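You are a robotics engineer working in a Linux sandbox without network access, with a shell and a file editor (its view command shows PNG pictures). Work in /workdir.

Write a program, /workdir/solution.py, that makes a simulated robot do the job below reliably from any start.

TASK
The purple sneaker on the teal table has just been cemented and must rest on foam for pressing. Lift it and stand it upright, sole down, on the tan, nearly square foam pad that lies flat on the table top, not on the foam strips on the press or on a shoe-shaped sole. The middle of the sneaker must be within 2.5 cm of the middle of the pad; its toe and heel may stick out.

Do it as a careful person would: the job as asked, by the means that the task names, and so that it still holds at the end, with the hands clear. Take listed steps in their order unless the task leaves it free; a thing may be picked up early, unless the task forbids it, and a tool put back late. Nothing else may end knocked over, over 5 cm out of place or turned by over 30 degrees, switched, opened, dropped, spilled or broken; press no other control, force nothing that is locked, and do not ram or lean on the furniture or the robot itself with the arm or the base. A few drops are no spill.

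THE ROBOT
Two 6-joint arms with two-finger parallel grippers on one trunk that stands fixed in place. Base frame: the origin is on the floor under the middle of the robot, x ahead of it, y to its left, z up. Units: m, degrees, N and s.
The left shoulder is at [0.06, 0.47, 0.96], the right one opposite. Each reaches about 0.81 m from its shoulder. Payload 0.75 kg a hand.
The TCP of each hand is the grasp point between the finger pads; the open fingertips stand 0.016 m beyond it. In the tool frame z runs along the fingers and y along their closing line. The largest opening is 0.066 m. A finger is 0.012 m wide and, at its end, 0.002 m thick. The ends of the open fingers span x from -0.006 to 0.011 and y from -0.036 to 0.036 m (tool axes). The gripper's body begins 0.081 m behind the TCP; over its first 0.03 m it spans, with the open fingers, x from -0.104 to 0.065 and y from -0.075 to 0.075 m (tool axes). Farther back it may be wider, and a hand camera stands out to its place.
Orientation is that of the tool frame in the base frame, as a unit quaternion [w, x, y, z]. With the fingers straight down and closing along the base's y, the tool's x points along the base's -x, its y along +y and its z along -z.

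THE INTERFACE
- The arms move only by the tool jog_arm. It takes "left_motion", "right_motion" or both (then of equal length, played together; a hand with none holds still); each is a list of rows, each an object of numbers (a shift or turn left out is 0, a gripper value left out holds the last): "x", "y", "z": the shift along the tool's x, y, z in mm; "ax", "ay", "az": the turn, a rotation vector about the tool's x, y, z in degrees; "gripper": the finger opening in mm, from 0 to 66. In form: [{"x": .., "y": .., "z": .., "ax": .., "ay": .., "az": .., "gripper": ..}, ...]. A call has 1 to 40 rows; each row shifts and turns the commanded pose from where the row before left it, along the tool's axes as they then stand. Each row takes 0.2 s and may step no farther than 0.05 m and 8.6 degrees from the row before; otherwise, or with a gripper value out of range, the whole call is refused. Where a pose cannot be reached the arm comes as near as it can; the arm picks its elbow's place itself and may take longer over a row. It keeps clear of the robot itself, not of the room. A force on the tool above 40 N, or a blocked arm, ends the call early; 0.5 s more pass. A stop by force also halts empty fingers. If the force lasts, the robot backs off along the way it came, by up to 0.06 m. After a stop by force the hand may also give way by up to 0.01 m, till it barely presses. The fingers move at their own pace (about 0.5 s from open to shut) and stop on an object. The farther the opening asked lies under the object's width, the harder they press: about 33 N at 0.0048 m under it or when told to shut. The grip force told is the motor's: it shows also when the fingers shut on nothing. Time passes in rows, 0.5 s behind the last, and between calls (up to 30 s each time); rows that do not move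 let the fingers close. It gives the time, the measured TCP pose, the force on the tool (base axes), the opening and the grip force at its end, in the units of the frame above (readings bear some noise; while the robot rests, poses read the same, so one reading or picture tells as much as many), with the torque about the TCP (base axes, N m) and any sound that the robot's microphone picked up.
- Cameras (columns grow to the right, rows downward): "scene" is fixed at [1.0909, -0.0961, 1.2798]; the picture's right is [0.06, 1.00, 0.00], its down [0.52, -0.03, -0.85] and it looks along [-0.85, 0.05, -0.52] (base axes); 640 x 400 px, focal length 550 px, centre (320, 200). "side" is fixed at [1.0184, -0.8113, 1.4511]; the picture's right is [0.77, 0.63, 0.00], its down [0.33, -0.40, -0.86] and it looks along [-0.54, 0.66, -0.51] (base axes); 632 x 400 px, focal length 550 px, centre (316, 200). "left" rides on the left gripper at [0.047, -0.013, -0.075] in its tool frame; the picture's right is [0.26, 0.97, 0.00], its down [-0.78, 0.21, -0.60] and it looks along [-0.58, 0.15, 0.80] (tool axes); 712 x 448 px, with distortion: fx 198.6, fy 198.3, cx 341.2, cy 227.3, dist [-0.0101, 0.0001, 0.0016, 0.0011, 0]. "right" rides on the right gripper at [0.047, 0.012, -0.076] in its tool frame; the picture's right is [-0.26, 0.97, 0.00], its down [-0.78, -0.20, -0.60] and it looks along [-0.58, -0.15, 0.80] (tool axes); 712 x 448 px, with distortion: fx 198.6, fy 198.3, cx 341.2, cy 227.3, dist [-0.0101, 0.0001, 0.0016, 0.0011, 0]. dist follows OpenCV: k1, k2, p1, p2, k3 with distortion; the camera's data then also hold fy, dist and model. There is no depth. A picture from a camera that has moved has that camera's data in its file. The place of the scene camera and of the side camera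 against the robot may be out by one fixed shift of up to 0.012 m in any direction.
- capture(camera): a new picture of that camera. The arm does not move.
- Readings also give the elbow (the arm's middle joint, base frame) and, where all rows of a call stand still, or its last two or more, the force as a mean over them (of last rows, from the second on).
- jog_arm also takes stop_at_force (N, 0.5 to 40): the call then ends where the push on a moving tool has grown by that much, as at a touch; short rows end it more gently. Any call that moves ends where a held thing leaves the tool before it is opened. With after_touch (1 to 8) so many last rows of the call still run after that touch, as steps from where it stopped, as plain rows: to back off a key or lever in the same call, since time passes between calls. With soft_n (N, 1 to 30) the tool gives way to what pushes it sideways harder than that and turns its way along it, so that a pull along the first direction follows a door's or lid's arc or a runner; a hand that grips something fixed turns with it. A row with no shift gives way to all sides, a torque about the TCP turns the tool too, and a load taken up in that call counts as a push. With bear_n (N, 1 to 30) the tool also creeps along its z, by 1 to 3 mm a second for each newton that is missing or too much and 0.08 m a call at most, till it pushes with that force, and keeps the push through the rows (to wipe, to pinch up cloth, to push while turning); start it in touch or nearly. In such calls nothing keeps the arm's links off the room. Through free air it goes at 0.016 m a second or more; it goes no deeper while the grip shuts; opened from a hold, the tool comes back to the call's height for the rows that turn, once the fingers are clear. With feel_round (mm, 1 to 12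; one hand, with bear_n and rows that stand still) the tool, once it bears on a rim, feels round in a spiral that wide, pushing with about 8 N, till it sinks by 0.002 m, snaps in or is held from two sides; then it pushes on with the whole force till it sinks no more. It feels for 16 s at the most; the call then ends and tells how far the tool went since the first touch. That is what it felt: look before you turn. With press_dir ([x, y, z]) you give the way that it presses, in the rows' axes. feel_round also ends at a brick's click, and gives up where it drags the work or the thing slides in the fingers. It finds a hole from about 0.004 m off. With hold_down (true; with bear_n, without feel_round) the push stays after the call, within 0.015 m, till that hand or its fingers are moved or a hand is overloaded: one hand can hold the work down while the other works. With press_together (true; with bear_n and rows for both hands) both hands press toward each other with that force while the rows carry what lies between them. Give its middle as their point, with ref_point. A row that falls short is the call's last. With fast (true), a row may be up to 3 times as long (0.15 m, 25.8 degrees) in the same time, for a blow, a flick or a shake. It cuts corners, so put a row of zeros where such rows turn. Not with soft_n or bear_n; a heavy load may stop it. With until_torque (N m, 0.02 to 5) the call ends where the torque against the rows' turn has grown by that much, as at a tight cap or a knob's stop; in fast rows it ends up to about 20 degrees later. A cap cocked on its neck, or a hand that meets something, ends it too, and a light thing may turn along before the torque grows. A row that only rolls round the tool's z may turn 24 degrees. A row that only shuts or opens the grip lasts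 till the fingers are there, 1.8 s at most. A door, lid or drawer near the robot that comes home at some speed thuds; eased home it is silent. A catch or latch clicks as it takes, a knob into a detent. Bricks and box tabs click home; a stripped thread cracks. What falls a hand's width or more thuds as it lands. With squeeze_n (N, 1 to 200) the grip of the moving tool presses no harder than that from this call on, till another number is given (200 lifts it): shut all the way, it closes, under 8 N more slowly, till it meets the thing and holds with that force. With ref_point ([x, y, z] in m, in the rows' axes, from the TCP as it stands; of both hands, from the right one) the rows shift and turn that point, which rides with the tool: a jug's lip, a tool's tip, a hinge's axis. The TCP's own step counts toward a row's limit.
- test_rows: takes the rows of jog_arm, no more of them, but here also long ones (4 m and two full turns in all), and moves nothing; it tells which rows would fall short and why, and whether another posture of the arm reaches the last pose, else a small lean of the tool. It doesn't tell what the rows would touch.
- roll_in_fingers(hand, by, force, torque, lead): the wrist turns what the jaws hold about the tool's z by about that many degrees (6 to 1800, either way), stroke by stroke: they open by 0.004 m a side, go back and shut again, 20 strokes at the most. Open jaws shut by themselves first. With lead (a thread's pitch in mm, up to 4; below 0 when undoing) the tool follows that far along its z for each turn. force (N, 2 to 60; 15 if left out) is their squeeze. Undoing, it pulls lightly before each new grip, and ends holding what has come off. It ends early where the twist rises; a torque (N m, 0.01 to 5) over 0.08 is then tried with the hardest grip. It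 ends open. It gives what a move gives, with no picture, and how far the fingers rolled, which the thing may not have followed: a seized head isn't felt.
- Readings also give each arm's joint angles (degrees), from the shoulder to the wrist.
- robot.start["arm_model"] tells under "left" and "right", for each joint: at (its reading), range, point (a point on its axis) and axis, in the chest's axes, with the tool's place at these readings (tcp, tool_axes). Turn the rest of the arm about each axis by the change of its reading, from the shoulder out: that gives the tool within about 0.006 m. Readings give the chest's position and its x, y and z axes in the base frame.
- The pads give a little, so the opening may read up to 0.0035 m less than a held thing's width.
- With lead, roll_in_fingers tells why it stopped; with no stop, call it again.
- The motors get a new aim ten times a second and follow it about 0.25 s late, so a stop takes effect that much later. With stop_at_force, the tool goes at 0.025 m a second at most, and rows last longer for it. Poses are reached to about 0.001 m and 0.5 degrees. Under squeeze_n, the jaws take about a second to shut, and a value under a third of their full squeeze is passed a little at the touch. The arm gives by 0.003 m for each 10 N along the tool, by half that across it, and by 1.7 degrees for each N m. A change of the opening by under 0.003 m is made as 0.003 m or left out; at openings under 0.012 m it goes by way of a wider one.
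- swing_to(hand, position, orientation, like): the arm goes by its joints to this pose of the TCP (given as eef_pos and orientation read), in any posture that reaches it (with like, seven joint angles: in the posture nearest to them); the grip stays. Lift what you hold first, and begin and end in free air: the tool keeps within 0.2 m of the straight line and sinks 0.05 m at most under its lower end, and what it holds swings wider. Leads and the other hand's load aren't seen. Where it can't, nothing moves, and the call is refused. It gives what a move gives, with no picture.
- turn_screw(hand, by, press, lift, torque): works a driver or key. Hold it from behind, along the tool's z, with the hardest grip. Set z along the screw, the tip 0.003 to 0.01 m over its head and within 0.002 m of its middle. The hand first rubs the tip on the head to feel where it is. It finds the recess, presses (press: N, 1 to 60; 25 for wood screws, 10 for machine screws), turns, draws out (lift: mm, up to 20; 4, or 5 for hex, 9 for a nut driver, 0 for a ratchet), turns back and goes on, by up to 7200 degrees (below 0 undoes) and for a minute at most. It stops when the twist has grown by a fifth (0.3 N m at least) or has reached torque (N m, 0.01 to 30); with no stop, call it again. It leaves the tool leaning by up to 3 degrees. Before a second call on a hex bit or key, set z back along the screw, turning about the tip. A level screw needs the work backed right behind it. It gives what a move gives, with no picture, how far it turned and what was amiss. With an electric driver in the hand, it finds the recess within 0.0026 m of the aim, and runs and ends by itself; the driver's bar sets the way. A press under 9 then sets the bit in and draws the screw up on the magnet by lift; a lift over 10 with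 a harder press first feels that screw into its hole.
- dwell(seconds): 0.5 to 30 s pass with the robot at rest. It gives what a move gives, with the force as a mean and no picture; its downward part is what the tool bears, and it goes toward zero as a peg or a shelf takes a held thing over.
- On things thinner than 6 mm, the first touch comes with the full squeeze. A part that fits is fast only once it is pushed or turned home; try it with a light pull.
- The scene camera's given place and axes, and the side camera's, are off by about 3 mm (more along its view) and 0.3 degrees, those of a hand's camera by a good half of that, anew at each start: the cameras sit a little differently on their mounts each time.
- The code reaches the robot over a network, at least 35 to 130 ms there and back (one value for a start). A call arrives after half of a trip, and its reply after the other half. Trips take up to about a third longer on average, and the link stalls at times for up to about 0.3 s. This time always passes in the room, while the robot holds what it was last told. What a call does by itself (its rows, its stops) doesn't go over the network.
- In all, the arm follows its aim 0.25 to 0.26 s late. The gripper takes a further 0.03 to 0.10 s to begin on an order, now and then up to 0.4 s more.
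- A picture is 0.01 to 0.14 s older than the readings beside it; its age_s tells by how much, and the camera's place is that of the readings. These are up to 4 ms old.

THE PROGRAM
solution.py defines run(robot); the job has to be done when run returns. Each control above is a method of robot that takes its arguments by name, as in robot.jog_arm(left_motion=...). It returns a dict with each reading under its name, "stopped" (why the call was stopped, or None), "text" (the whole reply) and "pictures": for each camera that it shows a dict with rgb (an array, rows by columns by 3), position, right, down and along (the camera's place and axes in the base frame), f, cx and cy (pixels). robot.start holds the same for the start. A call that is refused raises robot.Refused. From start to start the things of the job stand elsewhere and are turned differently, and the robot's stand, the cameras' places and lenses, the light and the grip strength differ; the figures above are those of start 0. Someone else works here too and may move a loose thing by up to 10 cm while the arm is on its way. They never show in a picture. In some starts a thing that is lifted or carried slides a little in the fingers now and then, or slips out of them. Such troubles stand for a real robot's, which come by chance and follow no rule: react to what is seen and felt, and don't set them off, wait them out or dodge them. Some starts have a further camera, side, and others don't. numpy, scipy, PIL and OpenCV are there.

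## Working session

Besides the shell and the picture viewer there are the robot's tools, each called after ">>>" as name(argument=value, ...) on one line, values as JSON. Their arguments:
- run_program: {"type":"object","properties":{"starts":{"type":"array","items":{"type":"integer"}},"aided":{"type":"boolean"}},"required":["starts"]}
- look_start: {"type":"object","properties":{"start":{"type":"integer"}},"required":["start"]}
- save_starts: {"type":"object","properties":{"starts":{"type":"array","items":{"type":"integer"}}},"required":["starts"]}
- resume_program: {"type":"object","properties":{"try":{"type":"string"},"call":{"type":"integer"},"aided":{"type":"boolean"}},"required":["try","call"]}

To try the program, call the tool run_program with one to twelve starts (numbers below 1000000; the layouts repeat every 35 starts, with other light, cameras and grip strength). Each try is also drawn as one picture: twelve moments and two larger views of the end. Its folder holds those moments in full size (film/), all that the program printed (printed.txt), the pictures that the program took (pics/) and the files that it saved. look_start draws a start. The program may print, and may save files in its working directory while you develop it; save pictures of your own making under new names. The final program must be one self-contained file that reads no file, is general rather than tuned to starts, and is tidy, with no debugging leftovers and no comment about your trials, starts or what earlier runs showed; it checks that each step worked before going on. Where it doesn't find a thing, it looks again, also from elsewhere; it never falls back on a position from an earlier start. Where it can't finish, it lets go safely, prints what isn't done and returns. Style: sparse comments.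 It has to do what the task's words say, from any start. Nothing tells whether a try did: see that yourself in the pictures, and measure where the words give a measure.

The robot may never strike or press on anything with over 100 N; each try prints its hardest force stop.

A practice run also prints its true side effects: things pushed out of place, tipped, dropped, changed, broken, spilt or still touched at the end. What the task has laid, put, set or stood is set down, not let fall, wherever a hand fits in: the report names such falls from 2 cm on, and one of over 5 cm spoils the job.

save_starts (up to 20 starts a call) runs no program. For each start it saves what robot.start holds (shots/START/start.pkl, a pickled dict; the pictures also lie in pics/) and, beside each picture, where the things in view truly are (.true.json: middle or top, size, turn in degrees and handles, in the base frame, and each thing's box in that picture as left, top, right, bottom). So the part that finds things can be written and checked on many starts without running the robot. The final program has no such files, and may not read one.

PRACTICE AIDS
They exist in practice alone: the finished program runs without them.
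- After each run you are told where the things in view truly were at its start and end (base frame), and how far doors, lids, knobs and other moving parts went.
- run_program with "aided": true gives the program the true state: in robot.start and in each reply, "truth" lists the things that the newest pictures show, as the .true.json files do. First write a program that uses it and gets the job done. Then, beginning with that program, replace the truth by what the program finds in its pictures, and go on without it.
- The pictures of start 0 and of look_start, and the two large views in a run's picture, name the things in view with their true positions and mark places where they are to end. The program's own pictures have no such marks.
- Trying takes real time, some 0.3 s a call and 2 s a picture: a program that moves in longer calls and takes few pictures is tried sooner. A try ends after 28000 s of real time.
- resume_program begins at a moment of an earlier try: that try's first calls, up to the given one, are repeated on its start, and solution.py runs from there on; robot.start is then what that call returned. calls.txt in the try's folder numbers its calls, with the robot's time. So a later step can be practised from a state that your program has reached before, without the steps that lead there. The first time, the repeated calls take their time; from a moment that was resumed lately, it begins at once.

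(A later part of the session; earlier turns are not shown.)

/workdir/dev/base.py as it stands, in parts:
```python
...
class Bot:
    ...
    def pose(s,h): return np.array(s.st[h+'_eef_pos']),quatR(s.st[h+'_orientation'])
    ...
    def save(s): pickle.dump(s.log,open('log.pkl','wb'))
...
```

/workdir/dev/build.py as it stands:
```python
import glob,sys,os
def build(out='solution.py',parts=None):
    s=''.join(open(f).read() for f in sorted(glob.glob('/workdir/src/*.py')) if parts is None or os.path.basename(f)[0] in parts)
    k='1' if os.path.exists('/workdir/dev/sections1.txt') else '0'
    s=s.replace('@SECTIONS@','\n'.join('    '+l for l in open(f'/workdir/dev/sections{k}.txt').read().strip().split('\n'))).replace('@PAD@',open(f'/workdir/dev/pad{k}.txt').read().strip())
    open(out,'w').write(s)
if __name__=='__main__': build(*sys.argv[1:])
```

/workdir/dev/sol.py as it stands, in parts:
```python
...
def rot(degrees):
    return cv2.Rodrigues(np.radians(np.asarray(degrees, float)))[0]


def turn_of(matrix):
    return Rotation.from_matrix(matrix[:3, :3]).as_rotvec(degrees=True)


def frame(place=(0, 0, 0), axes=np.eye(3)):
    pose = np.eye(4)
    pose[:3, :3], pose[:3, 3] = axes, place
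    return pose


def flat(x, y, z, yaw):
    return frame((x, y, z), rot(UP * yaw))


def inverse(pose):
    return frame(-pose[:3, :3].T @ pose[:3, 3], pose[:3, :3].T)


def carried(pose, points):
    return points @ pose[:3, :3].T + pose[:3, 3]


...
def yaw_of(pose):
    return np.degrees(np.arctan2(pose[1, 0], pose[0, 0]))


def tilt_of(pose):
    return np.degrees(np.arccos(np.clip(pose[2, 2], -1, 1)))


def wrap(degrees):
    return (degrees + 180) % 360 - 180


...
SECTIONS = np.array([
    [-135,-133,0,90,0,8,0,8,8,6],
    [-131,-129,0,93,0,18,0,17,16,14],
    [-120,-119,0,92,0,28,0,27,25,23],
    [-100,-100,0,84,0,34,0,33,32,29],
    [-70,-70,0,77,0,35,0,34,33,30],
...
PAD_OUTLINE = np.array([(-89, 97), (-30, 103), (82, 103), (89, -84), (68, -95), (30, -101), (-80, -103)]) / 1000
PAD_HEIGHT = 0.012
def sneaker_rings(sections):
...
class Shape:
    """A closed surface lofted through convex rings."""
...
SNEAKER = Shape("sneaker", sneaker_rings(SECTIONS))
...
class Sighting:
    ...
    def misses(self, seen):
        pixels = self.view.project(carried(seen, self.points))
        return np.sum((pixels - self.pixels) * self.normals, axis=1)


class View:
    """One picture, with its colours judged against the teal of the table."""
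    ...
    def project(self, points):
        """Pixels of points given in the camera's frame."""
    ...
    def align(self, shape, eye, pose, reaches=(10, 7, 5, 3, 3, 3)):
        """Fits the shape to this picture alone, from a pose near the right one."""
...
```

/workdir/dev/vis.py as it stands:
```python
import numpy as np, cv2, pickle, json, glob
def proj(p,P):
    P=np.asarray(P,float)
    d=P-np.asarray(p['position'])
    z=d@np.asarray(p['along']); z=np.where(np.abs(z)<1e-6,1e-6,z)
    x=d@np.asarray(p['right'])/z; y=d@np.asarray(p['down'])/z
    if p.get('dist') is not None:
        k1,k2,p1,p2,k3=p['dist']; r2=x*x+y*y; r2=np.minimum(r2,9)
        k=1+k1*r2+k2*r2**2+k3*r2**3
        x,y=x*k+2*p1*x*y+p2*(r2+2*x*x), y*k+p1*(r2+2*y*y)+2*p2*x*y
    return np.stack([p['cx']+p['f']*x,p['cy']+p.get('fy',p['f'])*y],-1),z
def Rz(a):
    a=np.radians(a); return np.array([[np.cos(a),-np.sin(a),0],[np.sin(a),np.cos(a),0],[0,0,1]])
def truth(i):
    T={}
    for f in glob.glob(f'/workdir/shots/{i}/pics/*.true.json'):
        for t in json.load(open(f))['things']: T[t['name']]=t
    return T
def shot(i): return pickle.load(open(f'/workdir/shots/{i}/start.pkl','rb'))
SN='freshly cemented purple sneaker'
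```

```bash
cd /workdir; cat > dev/fitshape.py <<'EOF'
import sys,time,pickle,os; sys.path.insert(0,'dev')
import build; build.build('dev/sol.py','abc')
from vis import shot,truth,SN
import sol
from sol import *
from scipy.spatial import cKDTree
from base import thing
views=[]
for i in range(35):
    T=truth(i)
    for c,p in shot(i)['pictures'].items():
        views.append((f'{i}{c}',View(c,p),{'sneaker':flat(*T[SN]['centre'][:2],.71,T[SN]['yaw']),'pad':flat(*T['foam pad']['centre'][:2],.71,T['foam pad']['yaw'])}))
for run,i in (('003_start8',8),('007_start1',1),('007_start34',34)):
    T=truth(i)
    for k,(c,p,t,rd) in enumerate(pickle.load(open(f'runs/{run}/log.pkl','rb'))):
        views.append((f'{run}_{k}{c}',View(c,p),{'sneaker':flat(*T[SN]['centre'][:2],.71,T[SN]['yaw']),'pad':flat(*T['foam pad']['centre'][:2],.71,T['foam pad']['yaw'])}))
print(len(views))
which=sys.argv[1]
if which=='sneaker':
    P0=np.array(eval('['+open('dev/sections0.txt').read()+']'),float); P=SECTIONS.astype(float).copy()
    mk=lambda P: Shape('sneaker',sneaker_rings(P))
else:
    P0=np.array(eval('['+open('dev/pad0.txt').read()+']'),float); P=PAD_OUTLINE*1000.
    cnt=[int(np.linalg.norm(b-a)/10)+1 for a,b in zip(P0,np.roll(P0,-1,0))]
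    def mk(P):
        o=P/1000; ring=np.vstack([np.linspace(a,b,n,endpoint=False) for a,b,n in zip(o,np.roll(o,-1,0),cnt)])
        return Shape('pad',np.array([np.c_[ring,np.full(len(ring),z)] for z in (0,PAD_HEIGHT)]))
poses={}
for it in range(int(sys.argv[2])):
    sh=mk(P)
    if which=='pad': sol.PAD=sh
    else: sol.SNEAKER=sh
    mid=lambda s: s.points[s.edges[:,:2]].mean(1)
    M=mid(sh); tree=cKDTree(M)
    dM=np.array([(mid(mk(P+0.05*u.reshape(P.shape)))-M)/0.05 for u in np.eye(P.size)])
    H=np.zeros((P.size,P.size)); g=np.zeros(P.size); qs=[]; errs=[]
    for name,v,T in views:
        s=v.align(sh,v.given,T[which],reaches=(20,14,10,7,5,3,3,3))
        if s is None or s.quality<0.35: continue
        qs.append(s.quality); poses[name]=s
        idx=tree.query(s.points)[1]
        seen=inverse(v.given)@s.pose
        w=s.weights*(3 if 'start8' in name else 1)**.5
        r=w*s.misses(seen)
        p0=s.points.copy(); D=[]
        for a in range(3):
            s.points=p0+1e-5*np.eye(3)[a]; D.append((w*s.misses(seen)-r)/1e-5)
        s.points=p0; D=np.array(D).T
        Js=np.einsum('na,pna->np',D,dM[:,idx])
        fixed=v.camera in('scene','side')
        sig=np.array([.01,.01,.008,1,1,1]) if fixed else np.array([.02,.02,.01,4,4,4])
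        mv=lambda x: inverse(v.given)@frame(s.pose[:3,3]+x[:3],rot(x[3:])@s.pose[:3,:3])
        Jp=np.array([(w*s.misses(mv(u*sig*1e-3))-r)/1e-3 for u in np.eye(6)]).T
        x0=np.r_[s.pose[:3,3]-T[which][:3,3],turn_of(s.pose@inverse(T[which]))]
        errs.append((fixed,*x0))
        r=np.r_[r,x0/sig]; Jp=np.vstack([Jp,np.eye(6)]); Js=np.vstack([Js,np.zeros((6,P.size))])
        Q=np.eye(len(r))-Jp@np.linalg.solve(Jp.T@Jp,Jp.T)
        H+=Js.T@Q@Js; g+=Js.T@Q@r
    pri=np.eye(P.size)/(6 if which=='sneaker' else 4)**2
    if which=='sneaker':
        D2=np.kron(np.diff(np.eye(len(P)),2,axis=0),np.eye(P.shape[1])); pri=pri+D2.T@D2/3**2
    d=-np.linalg.solve(H+pri+np.eye(P.size)*.05,g+pri@(P-P0).ravel())
    P=P+d.reshape(P.shape)
    if which=='sneaker': P[:,2]=np.maximum(P[:,2],0); P[:,[5,7,8,9]]=np.maximum(P[:,[5,7,8,9]],1)
    e=np.array(errs); pts=mk(P).points*1000
    print(it,len(qs),np.mean(qs).round(3),abs(d).max().round(2),'fixed err',(np.median(e[e[:,0]==1,1:],0)*[1000,1000,1000,1,1,1]).round(1),'bbox',pts.min(0).round(1),pts.max(0).round(1))
print(P.round(1))
np.save(f'dev/fit_{which}.npy',P)
print({k:round(s.quality,2) for k,s in poses.items()})
EOF
time python3 dev/fitshape.py sneaker 10; time python3 dev/fitshape.py pad 8
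```

```text
212
0 175 0.703 5.04 fixed err [ 0.4  2.2  3.1 -0.2 -3.8  0.7] bbox [-1.367e+02 -5.110e+01  1.000e-01] [132.9  52.   96.6]
1 174 0.81 3.16 fixed err [-2.6  0.4  1.7 -0.3  0.3  0.1] bbox [-136.8  -51.5    0.6] [133.2  52.7  97.5]
2 174 0.819 2.5 fixed err [-1.7  0.8  1.1 -0.2  0.2 -0. ] bbox [-136.5  -51.7    0.5] [133.8  52.7  97.5]
3 174 0.822 2.87 fixed err [-1.8  0.2  1.6 -0.2  0.3  0.1] bbox [-136.4  -51.7    0.6] [133.8  52.8  97.1]
4 174 0.825 1.71 fixed err [-1.2  0.4  1.9 -0.3  0.2 -0. ] bbox [-136.5  -51.7    0.3] [133.7  52.8  97.2]
5 173 0.826 2.01 fixed err [-1.3  0.3  1.7 -0.3  0.2  0. ] bbox [-136.4  -51.8    0.2] [133.7  52.8  97.1]
6 173 0.824 2.05 fixed err [-1.4  0.3  1.7 -0.3  0.2  0.1] bbox [-136.4  -51.8    0.4] [133.7  52.8  96.9]
7 174 0.822 1.71 fixed err [-1.4  0.4  2.  -0.3  0.3  0. ] bbox [-1.365e+02 -5.180e+01  1.000e-01] [133.8  52.8  97. ]
8 172 0.825 1.86 fixed err [-1.5  0.3  1.9 -0.3  0.2  0. ] bbox [-136.6  -51.8    0.3] [134.   52.8  97. ]
9 172 0.825 1.86 fixed err [-1.5  0.4  1.9 -0.3  0.2  0.1] bbox [-136.6  -51.8    0.5] [134.1  52.7  97. ]
[[-1.366e+02 -1.287e+02  3.400e+00  9.530e+01  5.000e-01  5.700e+00
   5.000e-01  1.000e+00  5.200e+00  1.000e+00]
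 [-1.298e+02 -1.232e+02  8.000e-01  9.700e+01  4.000e-01  2.070e+01
   2.000e-01  1.020e+01  1.510e+01  1.280e+01]
 [-1.180e+02 -1.142e+02  5.000e-01  9.490e+01 -4.000e-01  3.320e+01
   2.000e-01  2.530e+01  2.600e+01  2.340e+01]
 [-9.790e+01 -9.640e+01  1.700e+00  8.440e+01 -1.000e-01  3.950e+01
  -2.000e-01  3.560e+01  3.310e+01  3.060e+01]
 [-6.630e+01 -6.600e+01  2.200e+00  7.590e+01 -1.000e+00  3.980e+01
  -1.200e+00  3.670e+01  3.460e+01  3.370e+01]
 [-3.560e+01 -3.650e+01  2.600e+00  8.560e+01 -3.500e+00  3.910e+01
  -3.400e+00  3.570e+01  3.310e+01  3.170e+01]
 [-8.300e+00 -9.200e+00  3.100e+00  9.580e+01 -3.300e+00  4.130e+01
  -3.800e+00  3.460e+01  2.720e+01  1.930e+01]
 [ 1.600e+01  1.310e+01  2.600e+00  9.040e+01 -1.400e+00  4.660e+01
  -1.900e+00  3.960e+01  2.570e+01  1.360e+01]
 [ 4.760e+01  4.100e+01  2.800e+00  7.050e+01  3.000e-01  5.210e+01
   2.000e-01  3.880e+01  2.580e+01  1.070e+01]
 [ 7.290e+01  7.190e+01  3.400e+00  5.860e+01  1.400e+00  5.110e+01
   2.800e+00  3.810e+01  2.440e+01  1.090e+01]
 [ 9.940e+01  1.004e+02  5.200e+00  5.080e+01  3.500e+00  4.220e+01
   4.600e+00  3.100e+01  1.930e+01  9.300e+00]
 [ 1.200e+02  1.198e+02  7.900e+00  4.330e+01  5.300e+00  2.800e+01
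   5.500e+00  1.940e+01  1.200e+01  5.600e+00]
 [ 1.304e+02  1.292e+02  9.300e+00  3.540e+01  6.400e+00  1.360e+01
   4.900e+00  9.100e+00  4.700e+00  2.700e+00]
 [ 1.332e+02  1.341e+02  9.500e+00  2.950e+01  6.400e+00  3.700e+00
   3.600e+00  3.600e+00  1.300e+00  1.000e+00]]
{'0scene': np.float64(0.43), '0right': np.float64(0.57), '0side': np.float64(0.64), '1scene': np.float64(0.59), '1right': np.float64(0.95), '1side': np.float64(0.46), '2scene': np.float64(0.89), '2right': np.float64(0.62), '2left': np.float64(0.73), '2side': np.float64(0.7), '3scene': np.float64(0.58), '3right': np.float64(0.98), '3side': np.float64(0.59), '4scene': np.float64(0.82), '4right': np.float64(0.77), '4left': np.float64(0.99), '4side': np.float64(0.37), '5scene': np.float64(0.54), '5right': np.float64(1.0), '5side': np.float64(0.54), '6scene': np.float64(0.96), '6right': np.float64(0.85), '6left': np.float64(0.88), '6side': np.float64(0.87), '7scene': np.float64(0.5), '7left': np.float64(0.89), '8scene': np.float64(0.93), '8right': np.float64(0.86), '8left': np.float64(0.91), '8side': np.float64(0.94), '9scene': np.float64(0.99), '9right': np.float64(0.92), '9left': np.float64(0.93), '9side': np.float64(0.72), '10scene': np.float64(0.55), '10right': np.float64(0.97), '10side': np.float64(0.63), '11scene': np.float64(0.98), '11right': np.float64(0.97), '11left': np.float64(1.0), '11side': np.float64(0.96), '12scene': np.float64(0.67), '12right': np.float64(0.99), '12left': np.float64(0.98), '12side': np.float64(0.86), '13scene': np.float64(0.96), '13right': np.float64(1.0), '13left': np.float64(0.93), '13side': np.float64(0.67), '14scene': np.float64(0.51), '14right': np.float64(0.67), '14left': np.float64(0.65), '14side': np.float64(0.55), '15scene': np.float64(0.97), '15right': np.float64(0.93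), '15left': np.float64(0.93), '15side': np.float64(0.99), '16scene': np.float64(0.46), '16side': np.float64(0.71), '17scene': np.float64(0.95), '17right': np.float64(0.92), '17left': np.float64(0.98), '17side': np.float64(1.0), '18scene': np.float64(0.98), '18right': np.float64(0.95), '18left': np.float64(0.97), '18side': np.float64(0.96), '19scene': np.float64(0.99), '19right': np.float64(0.82), '20scene': np.float64(0.67), '20right': np.float64(0.96), '20side': np.float64(1.0), '21scene': np.float64(0.89), '21right': np.float64(0.99), '21side': np.float64(0.76), '22scene': np.float64(0.91), '22right': np.float64(0.99), '22side': np.float64(0.97), '23scene': np.float64(1.0), '23right': np.float64(0.96), '23left': np.float64(0.92), '23side': np.float64(0.98), '24scene': np.float64(0.93), '24right': np.float64(0.74), '24left': np.float64(0.89), '24side': np.float64(0.98), '25scene': np.float64(0.98), '25right': np.float64(0.96), '25left': np.float64(0.8), '25side': np.float64(0.97), '26scene': np.float64(0.43), '26right': np.float64(0.59), '26side': np.float64(0.51), '27scene': np.float64(0.49), '27side': np.float64(0.64), '28scene': np.float64(0.8), '28right': np.float64(0.99), '28side': np.float64(0.83), '29scene': np.float64(0.89), '29right': np.float64(0.98), '29left': np.float64(0.97), '29side': np.float64(0.99), '30scene': np.float64(0.58), '30right': np.float64(1.0), '31scene': np.float64(1.0), '31right': np.float64(0.68), '31left': np.float64(0.9), '31side': np.float64(0.97), '32scene': np.float64(0.6), '32right': np.float64(0.98), '32left': np.float64(1.0), '32side': np.float64(0.6), '33scene': np.float64(0.91), '33right': np.float64(0.97), '33left': np.float64(0.8), '33side': np.float64(0.91), '34scene': np.float64(0.95), '34right': np.float64(0.88), '34left':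 np.float64(0.96), '34side': np.float64(0.84), '003_start8_0right': np.float64(0.97), '003_start8_1right': np.float64(0.94), '003_start8_2right': np.float64(0.74), '003_start8_3right': np.float64(0.94), '003_start8_4right': np.float64(0.92), '003_start8_5right': np.float64(0.88), '003_start8_6right': np.float64(0.93), '003_start8_7right': np.float64(0.92), '003_start8_8right': np.float64(1.0), '003_start8_9right': np.float64(0.98), '003_start8_10right': np.float64(0.93), '003_start8_11right': np.float64(0.78), '003_start8_12right': np.float64(0.95), '003_start8_13right': np.float64(0.91), '003_start8_14right': np.float64(0.9), '003_start8_15right': np.float64(0.86), '003_start8_16right': np.float64(0.88), '003_start8_17right': np.float64(0.96), '007_start1_4scene': np.float64(0.53), '007_start1_5left': np.float64(0.47), '007_start1_6scene': np.float64(0.52), '007_start1_8scene': np.float64(0.49), '007_start1_9left': np.float64(0.57), '007_start1_10scene': np.float64(0.58), '007_start1_12scene': np.float64(0.58), '007_start1_14scene': np.float64(0.59), '007_start1_15left': np.float64(0.55), '007_start1_16scene': np.float64(0.59), '007_start1_18scene': np.float64(0.59), '007_start1_20scene': np.float64(0.53), '007_start1_22scene': np.float64(0.51), '007_start1_24scene': np.float64(0.39), '007_start1_26scene': np.float64(0.59), '007_start34_0left': np.float64(0.96), '007_start34_1left': np.float64(0.96), '007_start34_2left': np.float64(0.95), '007_start34_3left': np.float64(0.93), '007_start34_4scene': np.float64(0.94), '007_start34_6scene': np.float64(0.95), '007_start34_7left': np.float64(0.89), '007_start34_8scene': np.float64(0.94), '007_start34_9left': np.float64(0.42), '007_start34_10scene': np.float64(0.94), '007_start34_11left': np.float64(0.95), '007_start34_12scene':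 np.float64(0.94), '007_start34_14scene': np.float64(0.93), '007_start34_15left': np.float64(0.8), '007_start34_16scene': np.float64(0.95), '007_start34_18scene': np.float64(0.9), '007_start34_20scene': np.float64(0.93), '007_start34_22scene': np.float64(0.94), '007_start34_23left': np.float64(0.89), '007_start34_24scene': np.float64(0.79), '007_start34_25left': np.float64(0.98), '007_start34_26scene': np.float64(0.94)}
212
0 197 0.852 8.64 fixed err [ 4.4  0.7 12.3 -0.5 -0.  -2.5] bbox [ -88.6 -103.3    0. ] [ 88.6 104.   12. ]
1 197 0.86 1.68 fixed err [-2.6  1.9  3.6 -0.4 -0.3 -0. ] bbox [ -89.1 -103.6    0. ] [ 88.4 103.8  12. ]
2 197 0.858 0.82 fixed err [-2.8  2.1  3.6 -0.4 -0.3  0.1] bbox [ -89.1 -103.7    0. ] [ 88.4 103.7  12. ]
3 197 0.859 0.52 fixed err [-2.8  2.1  3.6 -0.4 -0.3  0.1] bbox [ -89.1 -103.7    0. ] [ 88.4 103.8  12. ]
4 197 0.859 0.35 fixed err [-2.8  2.1  3.6 -0.4 -0.3  0.1] bbox [ -89.1 -103.7    0. ] [ 88.4 103.7  12. ]
5 197 0.858 0.12 fixed err [-2.7  2.1  3.6 -0.5 -0.2  0.1] bbox [ -89.1 -103.6    0. ] [ 88.4 103.7  12. ]
6 197 0.859 0.08 fixed err [-2.7  2.1  3.6 -0.4 -0.2  0.1] bbox [ -89.1 -103.6    0. ] [ 88.4 103.7  12. ]
7 197 0.859 0.04 fixed err [-2.7  2.1  3.6 -0.4 -0.2  0.1] bbox [ -89.1 -103.6    0. ] [ 88.4 103.8  12. ]
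[[ -88.9  101.7]
 [ -26.5  103.8]
 [  87.1  100.4]
 [  88.4  -91.6]
 [  62.5 -100.9]
 [  30.5 -103.6]
 [ -89.1  -99.6]]
{'0scene': np.float64(0.65), '0right': np.float64(0.94), '0left': np.float64(0.93), '0side': np.float64(0.78), '1scene': np.float64(0.9), '1right': np.float64(0.45), '1left': np.float64(0.97), '1side': np.float64(0.9), '2scene': np.float64(0.67), '2right': np.float64(0.76), '2left': np.float64(0.99), '2side': np.float64(0.69), '3scene': np.float64(0.8), '3right': np.float64(0.87), '3left': np.float64(0.96), '3side': np.float64(0.88), '4scene': np.float64(0.95), '4left': np.float64(0.96), '4side': np.float64(0.83), '5scene': np.float64(0.72), '5right': np.float64(0.94), '5left': np.float64(0.89), '5side': np.float64(0.95), '6scene': np.float64(0.94), '6right': np.float64(0.83), '6left': np.float64(0.99), '6side': np.float64(0.77), '7scene': np.float64(0.96), '7left': np.float64(0.97), '7side': np.float64(1.0), '8scene': np.float64(0.94), '8right': np.float64(0.97), '8left': np.float64(0.93), '8side': np.float64(0.87), '9scene': np.float64(0.72), '9left': np.float64(0.92), '9side': np.float64(0.45), '10scene': np.float64(0.91), '10right': np.float64(0.85), '10left': np.float64(0.91), '10side': np.float64(0.97), '11scene': np.float64(0.9), '11right': np.float64(0.84), '11left': np.float64(0.98), '11side': np.float64(0.63), '12scene': np.float64(0.68), '12right': np.float64(0.67), '12left': np.float64(0.92), '12side': np.float64(0.59), '13scene': np.float64(0.67), '13right': np.float64(0.76), '13left': np.float64(0.78), '13side': np.float64(0.69), '14scene': np.float64(0.63), '14right': np.float64(1.0), '14left': np.float64(0.62), '14side': np.float64(0.61), '15scene': np.float64(0.91), '15right': np.float64(1.0), '15left': np.float64(1.0), '15side': np.float64(0.99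), '16scene': np.float64(0.82), '16right': np.float64(0.89), '16left': np.float64(0.92), '16side': np.float64(0.43), '17scene': np.float64(0.94), '17left': np.float64(0.84), '17side': np.float64(0.89), '18scene': np.float64(0.76), '18right': np.float64(1.0), '18left': np.float64(1.0), '18side': np.float64(0.76), '19scene': np.float64(0.97), '19right': np.float64(0.97), '19left': np.float64(0.96), '19side': np.float64(0.58), '20scene': np.float64(0.77), '20right': np.float64(0.84), '20left': np.float64(0.93), '20side': np.float64(0.99), '21scene': np.float64(0.99), '21right': np.float64(0.92), '21left': np.float64(0.93), '21side': np.float64(0.93), '22scene': np.float64(0.67), '22right': np.float64(0.81), '22side': np.float64(0.95), '23scene': np.float64(0.94), '23left': np.float64(1.0), '23side': np.float64(0.62), '24scene': np.float64(0.92), '24right': np.float64(0.56), '24left': np.float64(0.84), '24side': np.float64(0.94), '25scene': np.float64(0.87), '25right': np.float64(0.95), '25left': np.float64(0.89), '25side': np.float64(0.73), '26scene': np.float64(0.54), '26right': np.float64(0.96), '26left': np.float64(0.96), '26side': np.float64(0.66), '27scene': np.float64(0.79), '27left': np.float64(0.94), '27side': np.float64(0.7), '28scene': np.float64(0.94), '28right': np.float64(1.0), '28left': np.float64(0.92), '28side': np.float64(0.68), '29scene': np.float64(0.76), '29left': np.float64(0.99), '29side': np.float64(0.73), '30scene': np.float64(0.9), '30right': np.float64(0.91), '30left': np.float64(0.93), '30side': np.float64(0.86), '31scene': np.float64(0.75), '31right': np.float64(1.0), '31left': np.float64(0.92), '31side': np.float64(0.63), '32scene': np.float64(0.61), '32left': np.float64(1.0), '32side': np.float64(0.75), '33scene': np.float64(0.91), '33right': np.float64(0.91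), '33left': np.float64(0.8), '33side': np.float64(0.7), '34scene': np.float64(0.71), '34left': np.float64(0.96), '34side': np.float64(0.65), '003_start8_0right': np.float64(1.0), '003_start8_1right': np.float64(0.91), '003_start8_2right': np.float64(1.0), '003_start8_3right': np.float64(0.96), '003_start8_4right': np.float64(1.0), '003_start8_8right': np.float64(0.94), '003_start8_9right': np.float64(0.87), '003_start8_10right': np.float64(0.85), '003_start8_11right': np.float64(0.89), '003_start8_12right': np.float64(0.94), '003_start8_15right': np.float64(0.96), '003_start8_16right': np.float64(0.97), '003_start8_17right': np.float64(1.0), '007_start1_0left': np.float64(0.97), '007_start1_1left': np.float64(0.97), '007_start1_2left': np.float64(0.97), '007_start1_3left': np.float64(0.98), '007_start1_4scene': np.float64(0.87), '007_start1_5left': np.float64(0.94), '007_start1_6scene': np.float64(0.9), '007_start1_7left': np.float64(0.9), '007_start1_8scene': np.float64(0.92), '007_start1_9left': np.float64(0.98), '007_start1_10scene': np.float64(0.95), '007_start1_11left': np.float64(0.91), '007_start1_12scene': np.float64(0.94), '007_start1_13left': np.float64(0.96), '007_start1_14scene': np.float64(0.83), '007_start1_15left': np.float64(0.9), '007_start1_16scene': np.float64(0.93), '007_start1_17left': np.float64(1.0), '007_start1_18scene': np.float64(0.87), '007_start1_19left': np.float64(0.98), '007_start1_20scene': np.float64(0.91), '007_start1_21left': np.float64(0.94), '007_start1_22scene': np.float64(0.91), '007_start1_23left': np.float64(0.93), '007_start1_24scene': np.float64(0.89), '007_start1_25left': np.float64(0.99), '007_start1_26scene': np.float64(0.9), '007_start34_0left': np.float64(0.96), '007_start34_1left': np.float64(0.96), '007_start34_2left': np.float64(0.96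), '007_start34_3left': np.float64(0.94), '007_start34_4scene': np.float64(0.71), '007_start34_5left': np.float64(0.95), '007_start34_6scene': np.float64(0.71), '007_start34_7left': np.float64(0.94), '007_start34_8scene': np.float64(0.71), '007_start34_9left': np.float64(1.0), '007_start34_10scene': np.float64(0.71), '007_start34_11left': np.float64(0.9), '007_start34_12scene': np.float64(0.71), '007_start34_13left': np.float64(0.87), '007_start34_14scene': np.float64(0.71), '007_start34_15left': np.float64(0.72), '007_start34_16scene': np.float64(0.71), '007_start34_17left': np.float64(0.85), '007_start34_18scene': np.float64(0.71), '007_start34_19left': np.float64(0.94), '007_start34_20scene': np.float64(0.71), '007_start34_21left': np.float64(0.94), '007_start34_22scene': np.float64(0.71), '007_start34_23left': np.float64(0.93), '007_start34_24scene': np.float64(0.71), '007_start34_25left': np.float64(0.93), '007_start34_26scene': np.float64(0.71), '27right': np.float64(1.0), '32right': np.float64(0.89)}
real	0m37.989s
user	1m7.712s
sys	0m2.163s

real	0m21.602s
user	0m21.021s
sys	0m0.776s
```

```bash
cd /workdir; python3 - <<'EOF'
import numpy as np
P=np.load('dev/fit_sneaker.npy'); P[:,:2]+=1.3; P[:,[4,6]]-=0.4
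P[:,2]=np.maximum(P[:,2]-1,0)
P=np.round(P).astype(int); P[0,7:]=[4,4,2]; P[1,7:]=[14,14,12]; P[2,7:]=[26,26,23]
open('dev/sections1.txt','w').write('\n'.join('['+', '.join(map(str,r))+'],' for r in P)+'\n')
open('dev/pad1.txt','w').write('(-89, 102), (-26, 104), (87, 100), (88, -92), (62, -101), (30, -104), (-89, -100)')
print(open('dev/sections1.txt').read())
EOF
cat > dev/t_align.py <<'EOF'
import sys,time; sys.path.insert(0,'dev')
import build; build.build('dev/sol.py','abc')
from vis import shot,truth,SN
from sol import *
out=[]
for i,c in [(0,'scene'),(1,'scene'),(4,'side'),(26,'scene'),(16,'scene'),(7,'side'),(14,'side'),(19,'side')]:
    p=shot(i)['pictures'][c]; T=truth(i); t0=time.time(); v=View(c,p); t1=time.time()
    im=p['rgb'][:,:,::-1].copy()
    cl=np.dstack([v.purple+v.teal*.5,v.teal*.5+v.tan*.7,v.purple*.6+v.tan+v.trim*.4])+0.25*(1-v.black[...,None])*(1-np.maximum(v.ground,v.purple))[...,None]
    t=T[SN]; ctr=v.project(carried(inverse(v.given),np.array([t['centre']])))[0]
    x0,y0=int(np.clip(ctr[0]-100,0,im.shape[1]-200)),int(np.clip(ctr[1]-70,0,im.shape[0]-140))
    K=2
    im=cv2.resize(im[y0:y0+140,x0:x0+200],None,fx=K,fy=K,interpolation=cv2.INTER_CUBIC); cl=cv2.resize((np.clip(cl,0,1)*255).astype(np.uint8)[y0:y0+140,x0:x0+200],None,fx=K,fy=K)
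    s=v.align(SNEAKER,v.given,flat(*t['centre'][:2],0.71,t['yaw']))
    if s is None: print(i,c,None)
    else:
        print(i,c,round(s.quality,2),((s.pose[:3,3]-[*t['centre'][:2],.71])*1000).round(1),round(tilt_of(s.pose),1),round(wrap(yaw_of(s.pose)-t['yaw']),1))
        for a in s.pixels: cv2.circle(im,tuple(((a-[x0,y0])*K).astype(int)),1,(0,255,255),-1)
    out.append(np.vstack([im,cl]))
cv2.imwrite('dev/t.png',np.vstack([np.hstack(out[:4]),np.hstack(out[4:])]))
EOF
python3 dev/t_align.py
```

```text
[-135, -127, 2, 95, 0, 6, 0, 4, 4, 2],
[-128, -122, 0, 97, 0, 21, 0, 14, 14, 12],
[-117, -113, 0, 95, -1, 33, 0, 26, 26, 23],
[-97, -95, 1, 84, 0, 39, -1, 36, 33, 31],
[-65, -65, 1, 76, -1, 40, -2, 37, 35, 34],
[-34, -35, 2, 86, -4, 39, -4, 36, 33, 32],
[-7, -8, 2, 96, -4, 41, -4, 35, 27, 19],
[17, 14, 2, 90, -2, 47, -2, 40, 26, 14],
[49, 42, 2, 70, 0, 52, 0, 39, 26, 11],
[74, 73, 2, 59, 1, 51, 2, 38, 24, 11],
[101, 102, 4, 51, 3, 42, 4, 31, 19, 9],
[121, 121, 7, 43, 5, 28, 5, 19, 12, 6],
[132, 130, 8, 35, 6, 14, 4, 9, 5, 3],
[135, 135, 8, 29, 6, 4, 3, 4, 1, 1],

0 scene 0.43 [ 3.2 -5.6 -0.6] 1.4 1.0
1 scene 0.59 [-12.2   5.2   1. ] 1.2 -0.8
4 side 0.45 [-9.9 -4.1 -4.8] 2.7 0.3
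26 scene 0.45 [-5.2  4.5  4.7] 2.1 1.0
16 scene 0.45 [5.6 2.6 4.1] 0.7 0.0
7 side 0.24 [-0.4  4.2  2.7] 0.3 0.0
14 side 0.54 [ 9.8  0.9 -1.1] 0.6 -0.3
19 side 0.29 [-3.7  4.6  2.9] 3.1 -1.2
```

View /workdir/dev/t.png

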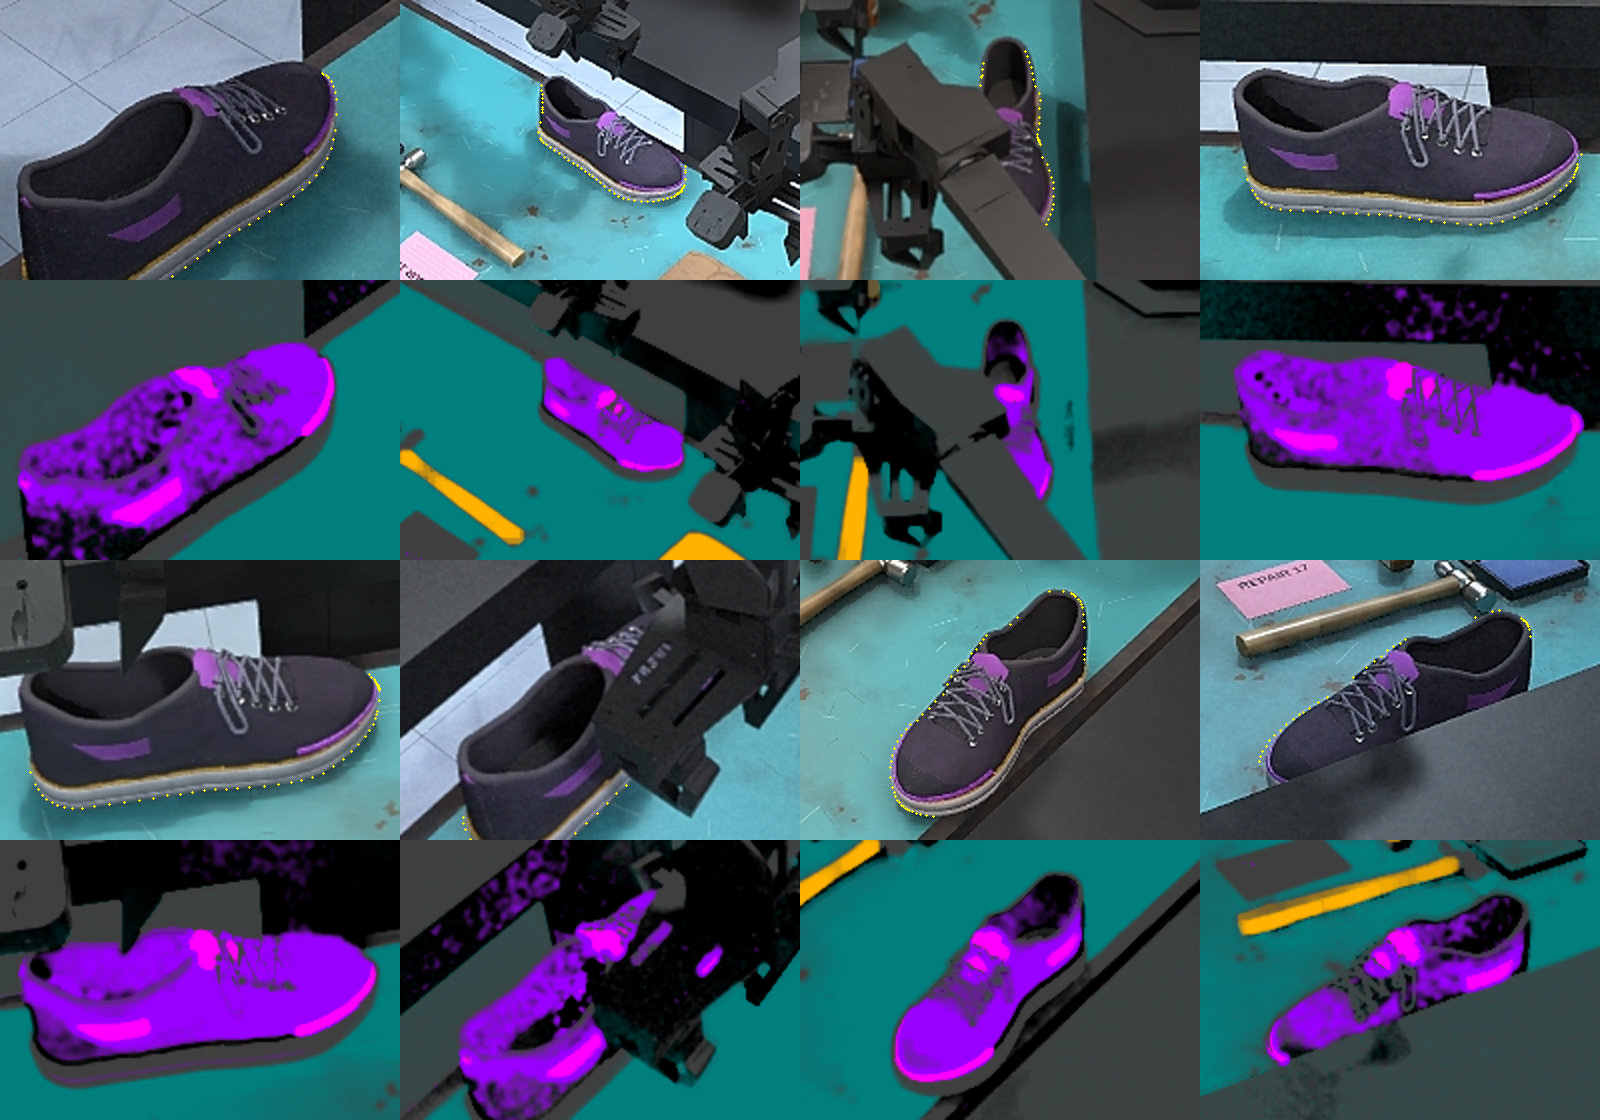

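```bash
cd /workdir; python3 - <<'EOF'
import sys; sys.path.insert(0,'dev')
from vis import *
s=shot(8); import pprint; pprint.pprint(s['arm_model'],width=170); print(s['text'][:1500] if 'text' in s else s.keys())
for i in range(35):
    s=shot(i); T=truth(i)
    print(i,s['left_eef_pos'],s['right_eef_pos'],s['chest position'],np.round(T[SN]['centre'],3),T[SN]['yaw'],np.round(T['foam pad']['centre'],3),T['foam pad']['yaw'], s['arm_model']['left']['joints'][1]['point'] if 'joints' in s['arm_model']['left'] else '')
ims=[shot(i)['pictures'][c]['rgb'][:,:,::-1] for i,c in ((8,'right'),(8,'left'),(0,'right'),(22,'left'))]
cv2.imwrite('dev/t.png',np.vstack([np.hstack(ims[:2]),np.hstack(ims[2:])]))
EOF
cat dev/ba2.py | head -70
```

```text
{'left': {'at': [42.74, 17.74, 0.01, 87.4, -0.13, 75.62, 42.69],
          'axis': [[0.0, 0.0, -1.0],
                   [0.6787, 0.7344, 0.0],
                   [0.0, 0.0, 0.0],
                   [0.6787, 0.7344, 0.0],
                   [-0.7089, 0.6551, 0.2612],
                   [0.6791, 0.734, 0.0022],
                   [0.0083, -0.0107, 0.9999]],
          'point': [[0.06, 0.47, -0.0481],
                    [0.06, 0.47, 0.0],
                    [0.06, 0.47, 0.0],
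                    [0.1688, 0.3695, 0.2676],
                    [0.3106, 0.2384, 0.2153],
                    [0.3815, 0.1729, 0.1892],
                    [0.3806, 0.174, 0.0845]],
          'range': [[-175.0, 175.0], [-104.0, 70.0], [0.0, 0.0], [2.0, 178.0], [-175.0, 175.0], [-105.0, 126.0], [-175.0, 175.0]],
          'slides': [False, False, False, False, False, False, False],
          'tcp': [0.3799, 0.1751, -0.0105],
          'tool_axes': [[-1.0, 0.0006, 0.0075], [0.0007, 0.9999, 0.0107], [-0.0075, 0.0107, -0.9999]]},
 'right': {'at': [53.04, 22.35, 0.0, 72.21, -0.05, 86.26, 52.94],
           'axis': [[0.0, 0.0, 1.0],
                    [-0.7991, 0.6012, 0.0],
                    [0.0, 0.0, 0.0],
                    [-0.7991, 0.6012, 0.0],
                    [0.5993, 0.7966, -0.0795],
                    [-0.7991, 0.6011, -0.0009],
                    [-0.0078, -0.012, -0.9999]],
           'point': [[0.06, -0.47, -0.048],
                     [0.06, -0.47, 0.0],
                     [0.06, -0.47, 0.0],
                     [0.1617, -0.3348, 0.2548],
                     [0.2815, -0.1755, 0.2389],
                     [0.3415, -0.0959, 0.231],
                     [0.3407, -0.0971, 0.1263]],
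           'range': [[-175.0, 175.0], [-104.0, 70.0], [0.0, 0.0], [2.0, 178.0], [-175.0, 175.0], [-105.0, 126.0], [-175.0, 175.0]],
           'slides': [False, False, False, False, False, False, False],
           'tcp': [0.34, -0.0983, 0.0313],
           'tool_axes': [[-1.0, -0.0011, 0.0071], [-0.0012, 0.9999, -0.012], [-0.007, -0.012, -0.9999]]}}
time: 0.0
left_eef_pos: [0.3799, 0.1752, 0.9494]
left_orientation: [-0.003, 0.0, 1.0, 0.005]
left_ft_force: [-0.6, 0.4, 0.3]
left_wrist_torque: [0.04, 0.04, 0.02]
left_gripper_width: 0.0659
left_grasp_force: 0.2
left_joint angles: [42.7, 17.7, 0.0, 87.4, -0.1, 75.6, 42.7]
left_elbow: [0.1689, 0.369, 1.228]
right_eef_pos: [0.34, -0.0985, 0.9912]
right_orientation: [-0.004, -0.001, 1.0, -0.006]
right_ft_force: [-0.4, -0.2, 1.0]
right_wrist_torque: [-0.02, 0.07, -0.02]
right_gripper_width: 0.0659
right_grasp_force: 0.0
right_joint angles: [53.0, 22.3, 0.0, 72.2, -0.1, 86.3, 52.9]
right_elbow: [0.162, -0.3351, 1.215]
chest position: [0.0001, 0.0, 0.9599]
chest axes: [[1.0, 0.0, 0.0], [0.0, 1.0, 0.0], [0.0, 0.0, 1.0]]
0 [0.3938, 0.1385, 0.9593] [0.3841, -0.165, 0.9826] [0.0, 0.0, 0.9601] [ 0.52  -0.165  0.759] 135.0 [0.307 0.114 0.716] 86.0 
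1 [0.4684, 0.3622, 0.9867] [0.2841, -0.0545, 0.8993] [0.0002, 0.0, 0.9598] [ 0.282 -0.037  0.759] 90.0 [0.449 0.258 0.716] -93.0 
2 [0.3874, 0.4292, 0.9574] [0.2898, 0.0032, 0.9827] [-0.0, 0.0002, 0.9598] [ 0.4   -0.02   0.759] 90.0 [0.346 0.279 0.716] -174.0 
3 [0.3787, 0.1763, 0.9464] [0.3333, -0.1187, 0.9888] [0.0001, -0.0, 0.9599] [ 0.282 -0.228  0.759] 90.0 [0.325 0.299 0.716] 151.0 
4 [0.3526, 0.0361, 1.0] [0.4347, -0.2829, 0.9511] [-0.0001, -0.0001, 0.96] [ 0.274 -0.277  0.759] 90.0 [0.294 0.149 0.716] -16.0 
5 [0.3504, 0.0491, 0.9987] [0.3623, -0.3631, 1.0042] [-0.0, 0.0001, 0.9599] [ 0.235 -0.283  0.759] 90.0 [0.301 0.112 0.716] -164.0 
6 [0.37, 0.1959, 1.0117] [0.3323, -0.1208, 0.9986] [0.0, -0.0001, 0.9599] [ 0.38  -0.211  0.759] 90.0 [0.423 0.216 0.716] 109.0 
7 [0.3349, 0.1155, 0.9936] [0.4441, -0.3191, 0.9245] [0.0001, -0.0, 0.9601] [ 0.264 -0.245  0.759] 90.0 [0.368 0.134 0.716] 125.0 
8 [0.3799, 0.1752, 0.9494] [0.34, -0.0985, 0.9912] [0.0001, 0.0, 0.9599] [ 0.381 -0.152  0.759] 90.0 [0.346 0.228 0.716] 34.0 
9 [0.4095, 0.0836, 0.947] [0.4186, -0.3105, 0.9319] [0.0001, 0.0, 0.9599] [ 0.325 -0.245  0.759] 90.0 [0.262 0.087 0.716] -68.0 
10 [0.4136, 0.0589, 0.9383] [0.387, -0.2808, 1.0133] [-0.0001, -0.0, 0.96] [ 0.287 -0.263  0.759] 90.0 [0.36  0.099 0.716] -92.0 
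11 [0.3816, 0.1699, 0.9877] [0.3365, -0.1102, 1.0122] [0.0, -0.0002, 0.96] [ 0.3   -0.149  0.759] 90.0 [0.28  0.183 0.716] 111.0 
12 [0.3854, 0.1621, 0.9719] [0.3187, -0.1551, 1.0222] [-0.0001, 0.0001, 0.9599] [ 0.338 -0.144  0.759] 90.0 [0.33  0.108 0.716] -90.0 
13 [0.2888, 0.0079, 0.9441] [0.3581, -0.3348, 0.9651] [0.0001, -0.0001, 0.96] [ 0.319 -0.288  0.759] 90.0 [0.325 0.086 0.716] 96.0 
14 [0.3386, 0.1048, 1.0027] [0.3879, -0.1542, 0.9671] [0.0, -0.0, 0.9601] [ 0.299 -0.195  0.759] 90.0 [0.332 0.148 0.716] 178.0 
15 [0.3452, 0.0773, 0.9852] [0.4442, -0.3071, 0.9671] [-0.0001, -0.0, 0.96] [ 0.342 -0.222  0.759] 90.0 [0.37  0.101 0.716] -81.0 
16 [0.3962, 0.1324, 0.9566] [0.438, -0.2406, 0.9821] [0.0, 0.0, 0.9599] [ 0.271 -0.162  0.759] 90.0 [0.335 0.128 0.716] 54.0 
17 [0.3508, 0.0427, 0.9694] [0.3908, -0.3108, 0.9381] [-0.0, 0.0001, 0.9602] [ 0.37  -0.249  0.759] 90.0 [0.375 0.091 0.716] 159.0 
18 [0.3993, 0.1219, 0.9655] [0.3906, -0.1476, 0.9662] [0.0, -0.0, 0.96] [ 0.343 -0.237  0.759] 90.0 [0.261 0.203 0.716] -69.0 
19 [0.4034, 0.3388, 0.9563] [0.3466, -0.0718, 0.9703] [-0.0001, 0.0001, 0.96] [ 0.282 -0.115  0.759] 90.0 [0.333 0.299 0.716] -86.0 
20 [0.424, 0.3271, 0.9678] [0.4031, -0.1092, 0.9631] [0.0, -0.0002, 0.9601] [ 0.277 -0.074  0.759] 90.0 [0.379 0.224 0.716] 142.0 
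21 [0.4085, 0.0894, 0.9502] [0.3736, -0.1871, 0.9678] [-0.0001, -0.0, 0.96] [ 0.307 -0.27   0.759] 90.0 [0.371 0.193 0.716] 93.0 
22 [0.3911, 0.3095, 0.9832] [0.3451, -0.0789, 0.999] [0.0, -0.0, 0.96] [ 0.299 -0.09   0.759] 90.0 [0.286 0.237 0.716] 6.0 
23 [0.3362, 0.1111, 1.0014] [0.4258, -0.2511, 0.9474] [-0.0001, -0.0001, 0.96] [ 0.344 -0.338  0.759] 90.0 [0.299 0.255 0.716] -171.0 
24 [0.337, 0.1078, 1.0007] [0.3229, -0.1446, 1.0001] [-0.0001, -0.0, 0.9599] [ 0.369 -0.3    0.759] 90.0 [0.453 0.247 0.716] 72.0 
25 [0.3747, 0.1863, 1.0025] [0.3302, -0.1276, 0.9905] [0.0001, -0.0, 0.9599] [ 0.331 -0.196  0.759] 90.0 [0.369 0.198 0.716] 65.0 
26 [0.4521, 0.3891, 0.9253] [0.2878, -0.0329, 0.9474] [0.0001, 0.0001, 0.9602] [ 0.252 -0.095  0.759] 90.0 [0.283 0.29  0.716] -97.0 
27 [0.4721, 0.2752, 0.9491] [0.3951, -0.1348, 0.9206] [0.0002, 0.0, 0.96] [ 0.248 -0.126  0.759] 90.0 [0.309 0.215 0.716] 138.0 
28 [0.4474, 0.2326, 0.9459] [0.3332, -0.1194, 0.9996] [-0.0001, 0.0001, 0.96] [ 0.281 -0.148  0.759] 90.0 [0.29  0.163 0.716] -22.0 
29 [0.346, 0.0758, 0.9782] [0.4166, -0.2855, 0.9942] [-0.0001, 0.0001, 0.9601] [ 0.295 -0.249  0.759] 90.0 [0.268 0.166 0.716] 176.0 
30 [0.3927, 0.2239, 0.9395] [0.4047, -0.1036, 0.9519] [0.0002, 0.0, 0.96] [ 0.273 -0.146  0.759] 90.0 [0.363 0.24  0.716] 67.0 
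31 [0.365, 0.2045, 0.965] [0.3384, -0.1046, 0.9936] [-0.0001, 0.0003, 0.96] [ 0.397 -0.227  0.759] 90.0 [0.327 0.301 0.716] 94.0 
32 [0.3664, 0.2019, 1.0302] [0.3886, -0.1535, 0.9305] [-0.0001, -0.0, 0.96] [ 0.297 -0.2    0.759] 90.0 [0.3   0.207 0.716] 154.0 
33 [0.3805, 0.1722, 0.9832] [0.389, -0.1523, 0.9642] [0.0, 0.0001, 0.96] [ 0.371 -0.228  0.759] 90.0 [0.411 0.174 0.716] -96.0 
34 [0.3489, 0.0571, 0.9607] [0.4254, -0.2849, 0.9322] [-0.0001, -0.0001, 0.9601] [ 0.331 -0.229  0.759] 90.0 [0.329 0.098 0.716] 62.0 
import sys; sys.path.insert(0,'dev')
src=open('dev/ba.py').read(); exec(src.split('for st in (1,34):')[0])
def apply(p,Q,p0,p1):
    return dict(p,position=Q@(p['position']-p0)+p1,**{k:Q@p[k] for k in('right','down','along')})
rv=lambda v: Rot.from_rotvec(v,degrees=True).as_matrix()
def mount(p,R0,x): return apply(p,R0@rv(x[3:6])@R0.T,p['position'],p['position']+R0@x[:3]*1e-3)
def M1(m,p,q,x):
    p0,R0=fk(m,q); q2=np.array(q); q2[J]+=x[6:12]; p1,R1=fk(m,q2); return apply(mount(p,R0,x),R1@R0.T,p0,p1)
def M2(m,p,q,x):
    p0,R0=fk(m,q); q2=np.array(q); q2[J]+=x[6:12]; p1,R1=fk(m,q2); return apply(mount(p,R0,x),R1@R0.T,p0,p1+x[12:15]*1e-3)
def M3(m,p,q,x):
    p0,R0=fk(m,q); A=Rz(-q[0]); return apply(mount(p,R0,x),rv(A@x[6:9]),p0,p0+A@x[9:12]*1e-3)
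def M4(m,p,q,x):
    p0,R0=fk(m,q); q2=np.array(q); q2[J]+=x[6:12]; p1,R1=fk(m,q2); return apply(mount(p,R0,x),R1@R0.T,p0,p0+x[12:15]*1e-3)
def M5(m,p,q,x):
    p0,R0=fk(m,q); return apply(mount(p,R0,x),rv(x[6:9]),p0,p0+x[9:12]*1e-3)
for st in (1,34):
    V,X,m=pickle.load(open(f'dev/ba{st}.pkl','rb')); t=truth(st)['foam pad']; n=len(V)
    P=np.c_[POLY*[0.985,0.985],np.zeros(len(POLY))]@Rz(t['yaw']-1.7).T+[t['centre'][0],t['centre'][1],0.722]
    for name,M,k in(('M1',M1,12),('M2',M2,15),('M3',M3,12),('M4',M4,15),('M5',M5,12)):
        x=np.zeros(k); pairs=[]
        for rad in (0,0.015,0.01,0.006,0.005):
            G=[ground(M(m,v[0],v[1]['left_joint angles'],x),v[3],0.71)[:,:2] for v in V]; pairs=[]
            for i in range(n):
                for j in range(i):
                    d,a=cKDTree(G[j]).query(G[i]); _,b=cKDTree(G[i]).query(G[j]); ok=(d<rad)&(b[a]==np.arange(len(a)))&(np.linalg.norm(G[i]-t['centre'][:2],axis=1)<0.45)
                    if ok.any(): pairs.append((i,j,np.nonzero(ok)[0],a[ok]))
            def res(x):
                C=[M(m,v[0],v[1]['left_joint angles'],x) for v in V]; G=[ground(C[k],v[3],0.71)[:,:2] for k,v in enumerate(V)]
                return np.concatenate([polyd(v[2],proj(C[k],P)[0])*0.7 for k,v in enumerate(V)]+[((G[i][a]-G[j][b])*500).ravel() for i,j,a,b in pairs]+[x[:3]*1.,x[3:6]*8,x[6:]*0.1])
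            r=least_squares(res,x,loss='soft_l1',max_nfev=15); x=r.x
        print(st,name,'matches',sum(len(q[2]) for q in pairs),'rms %.2f'%np.sqrt((r.fun**2).mean()),'mount',x[:6],'x',x[6:])
```

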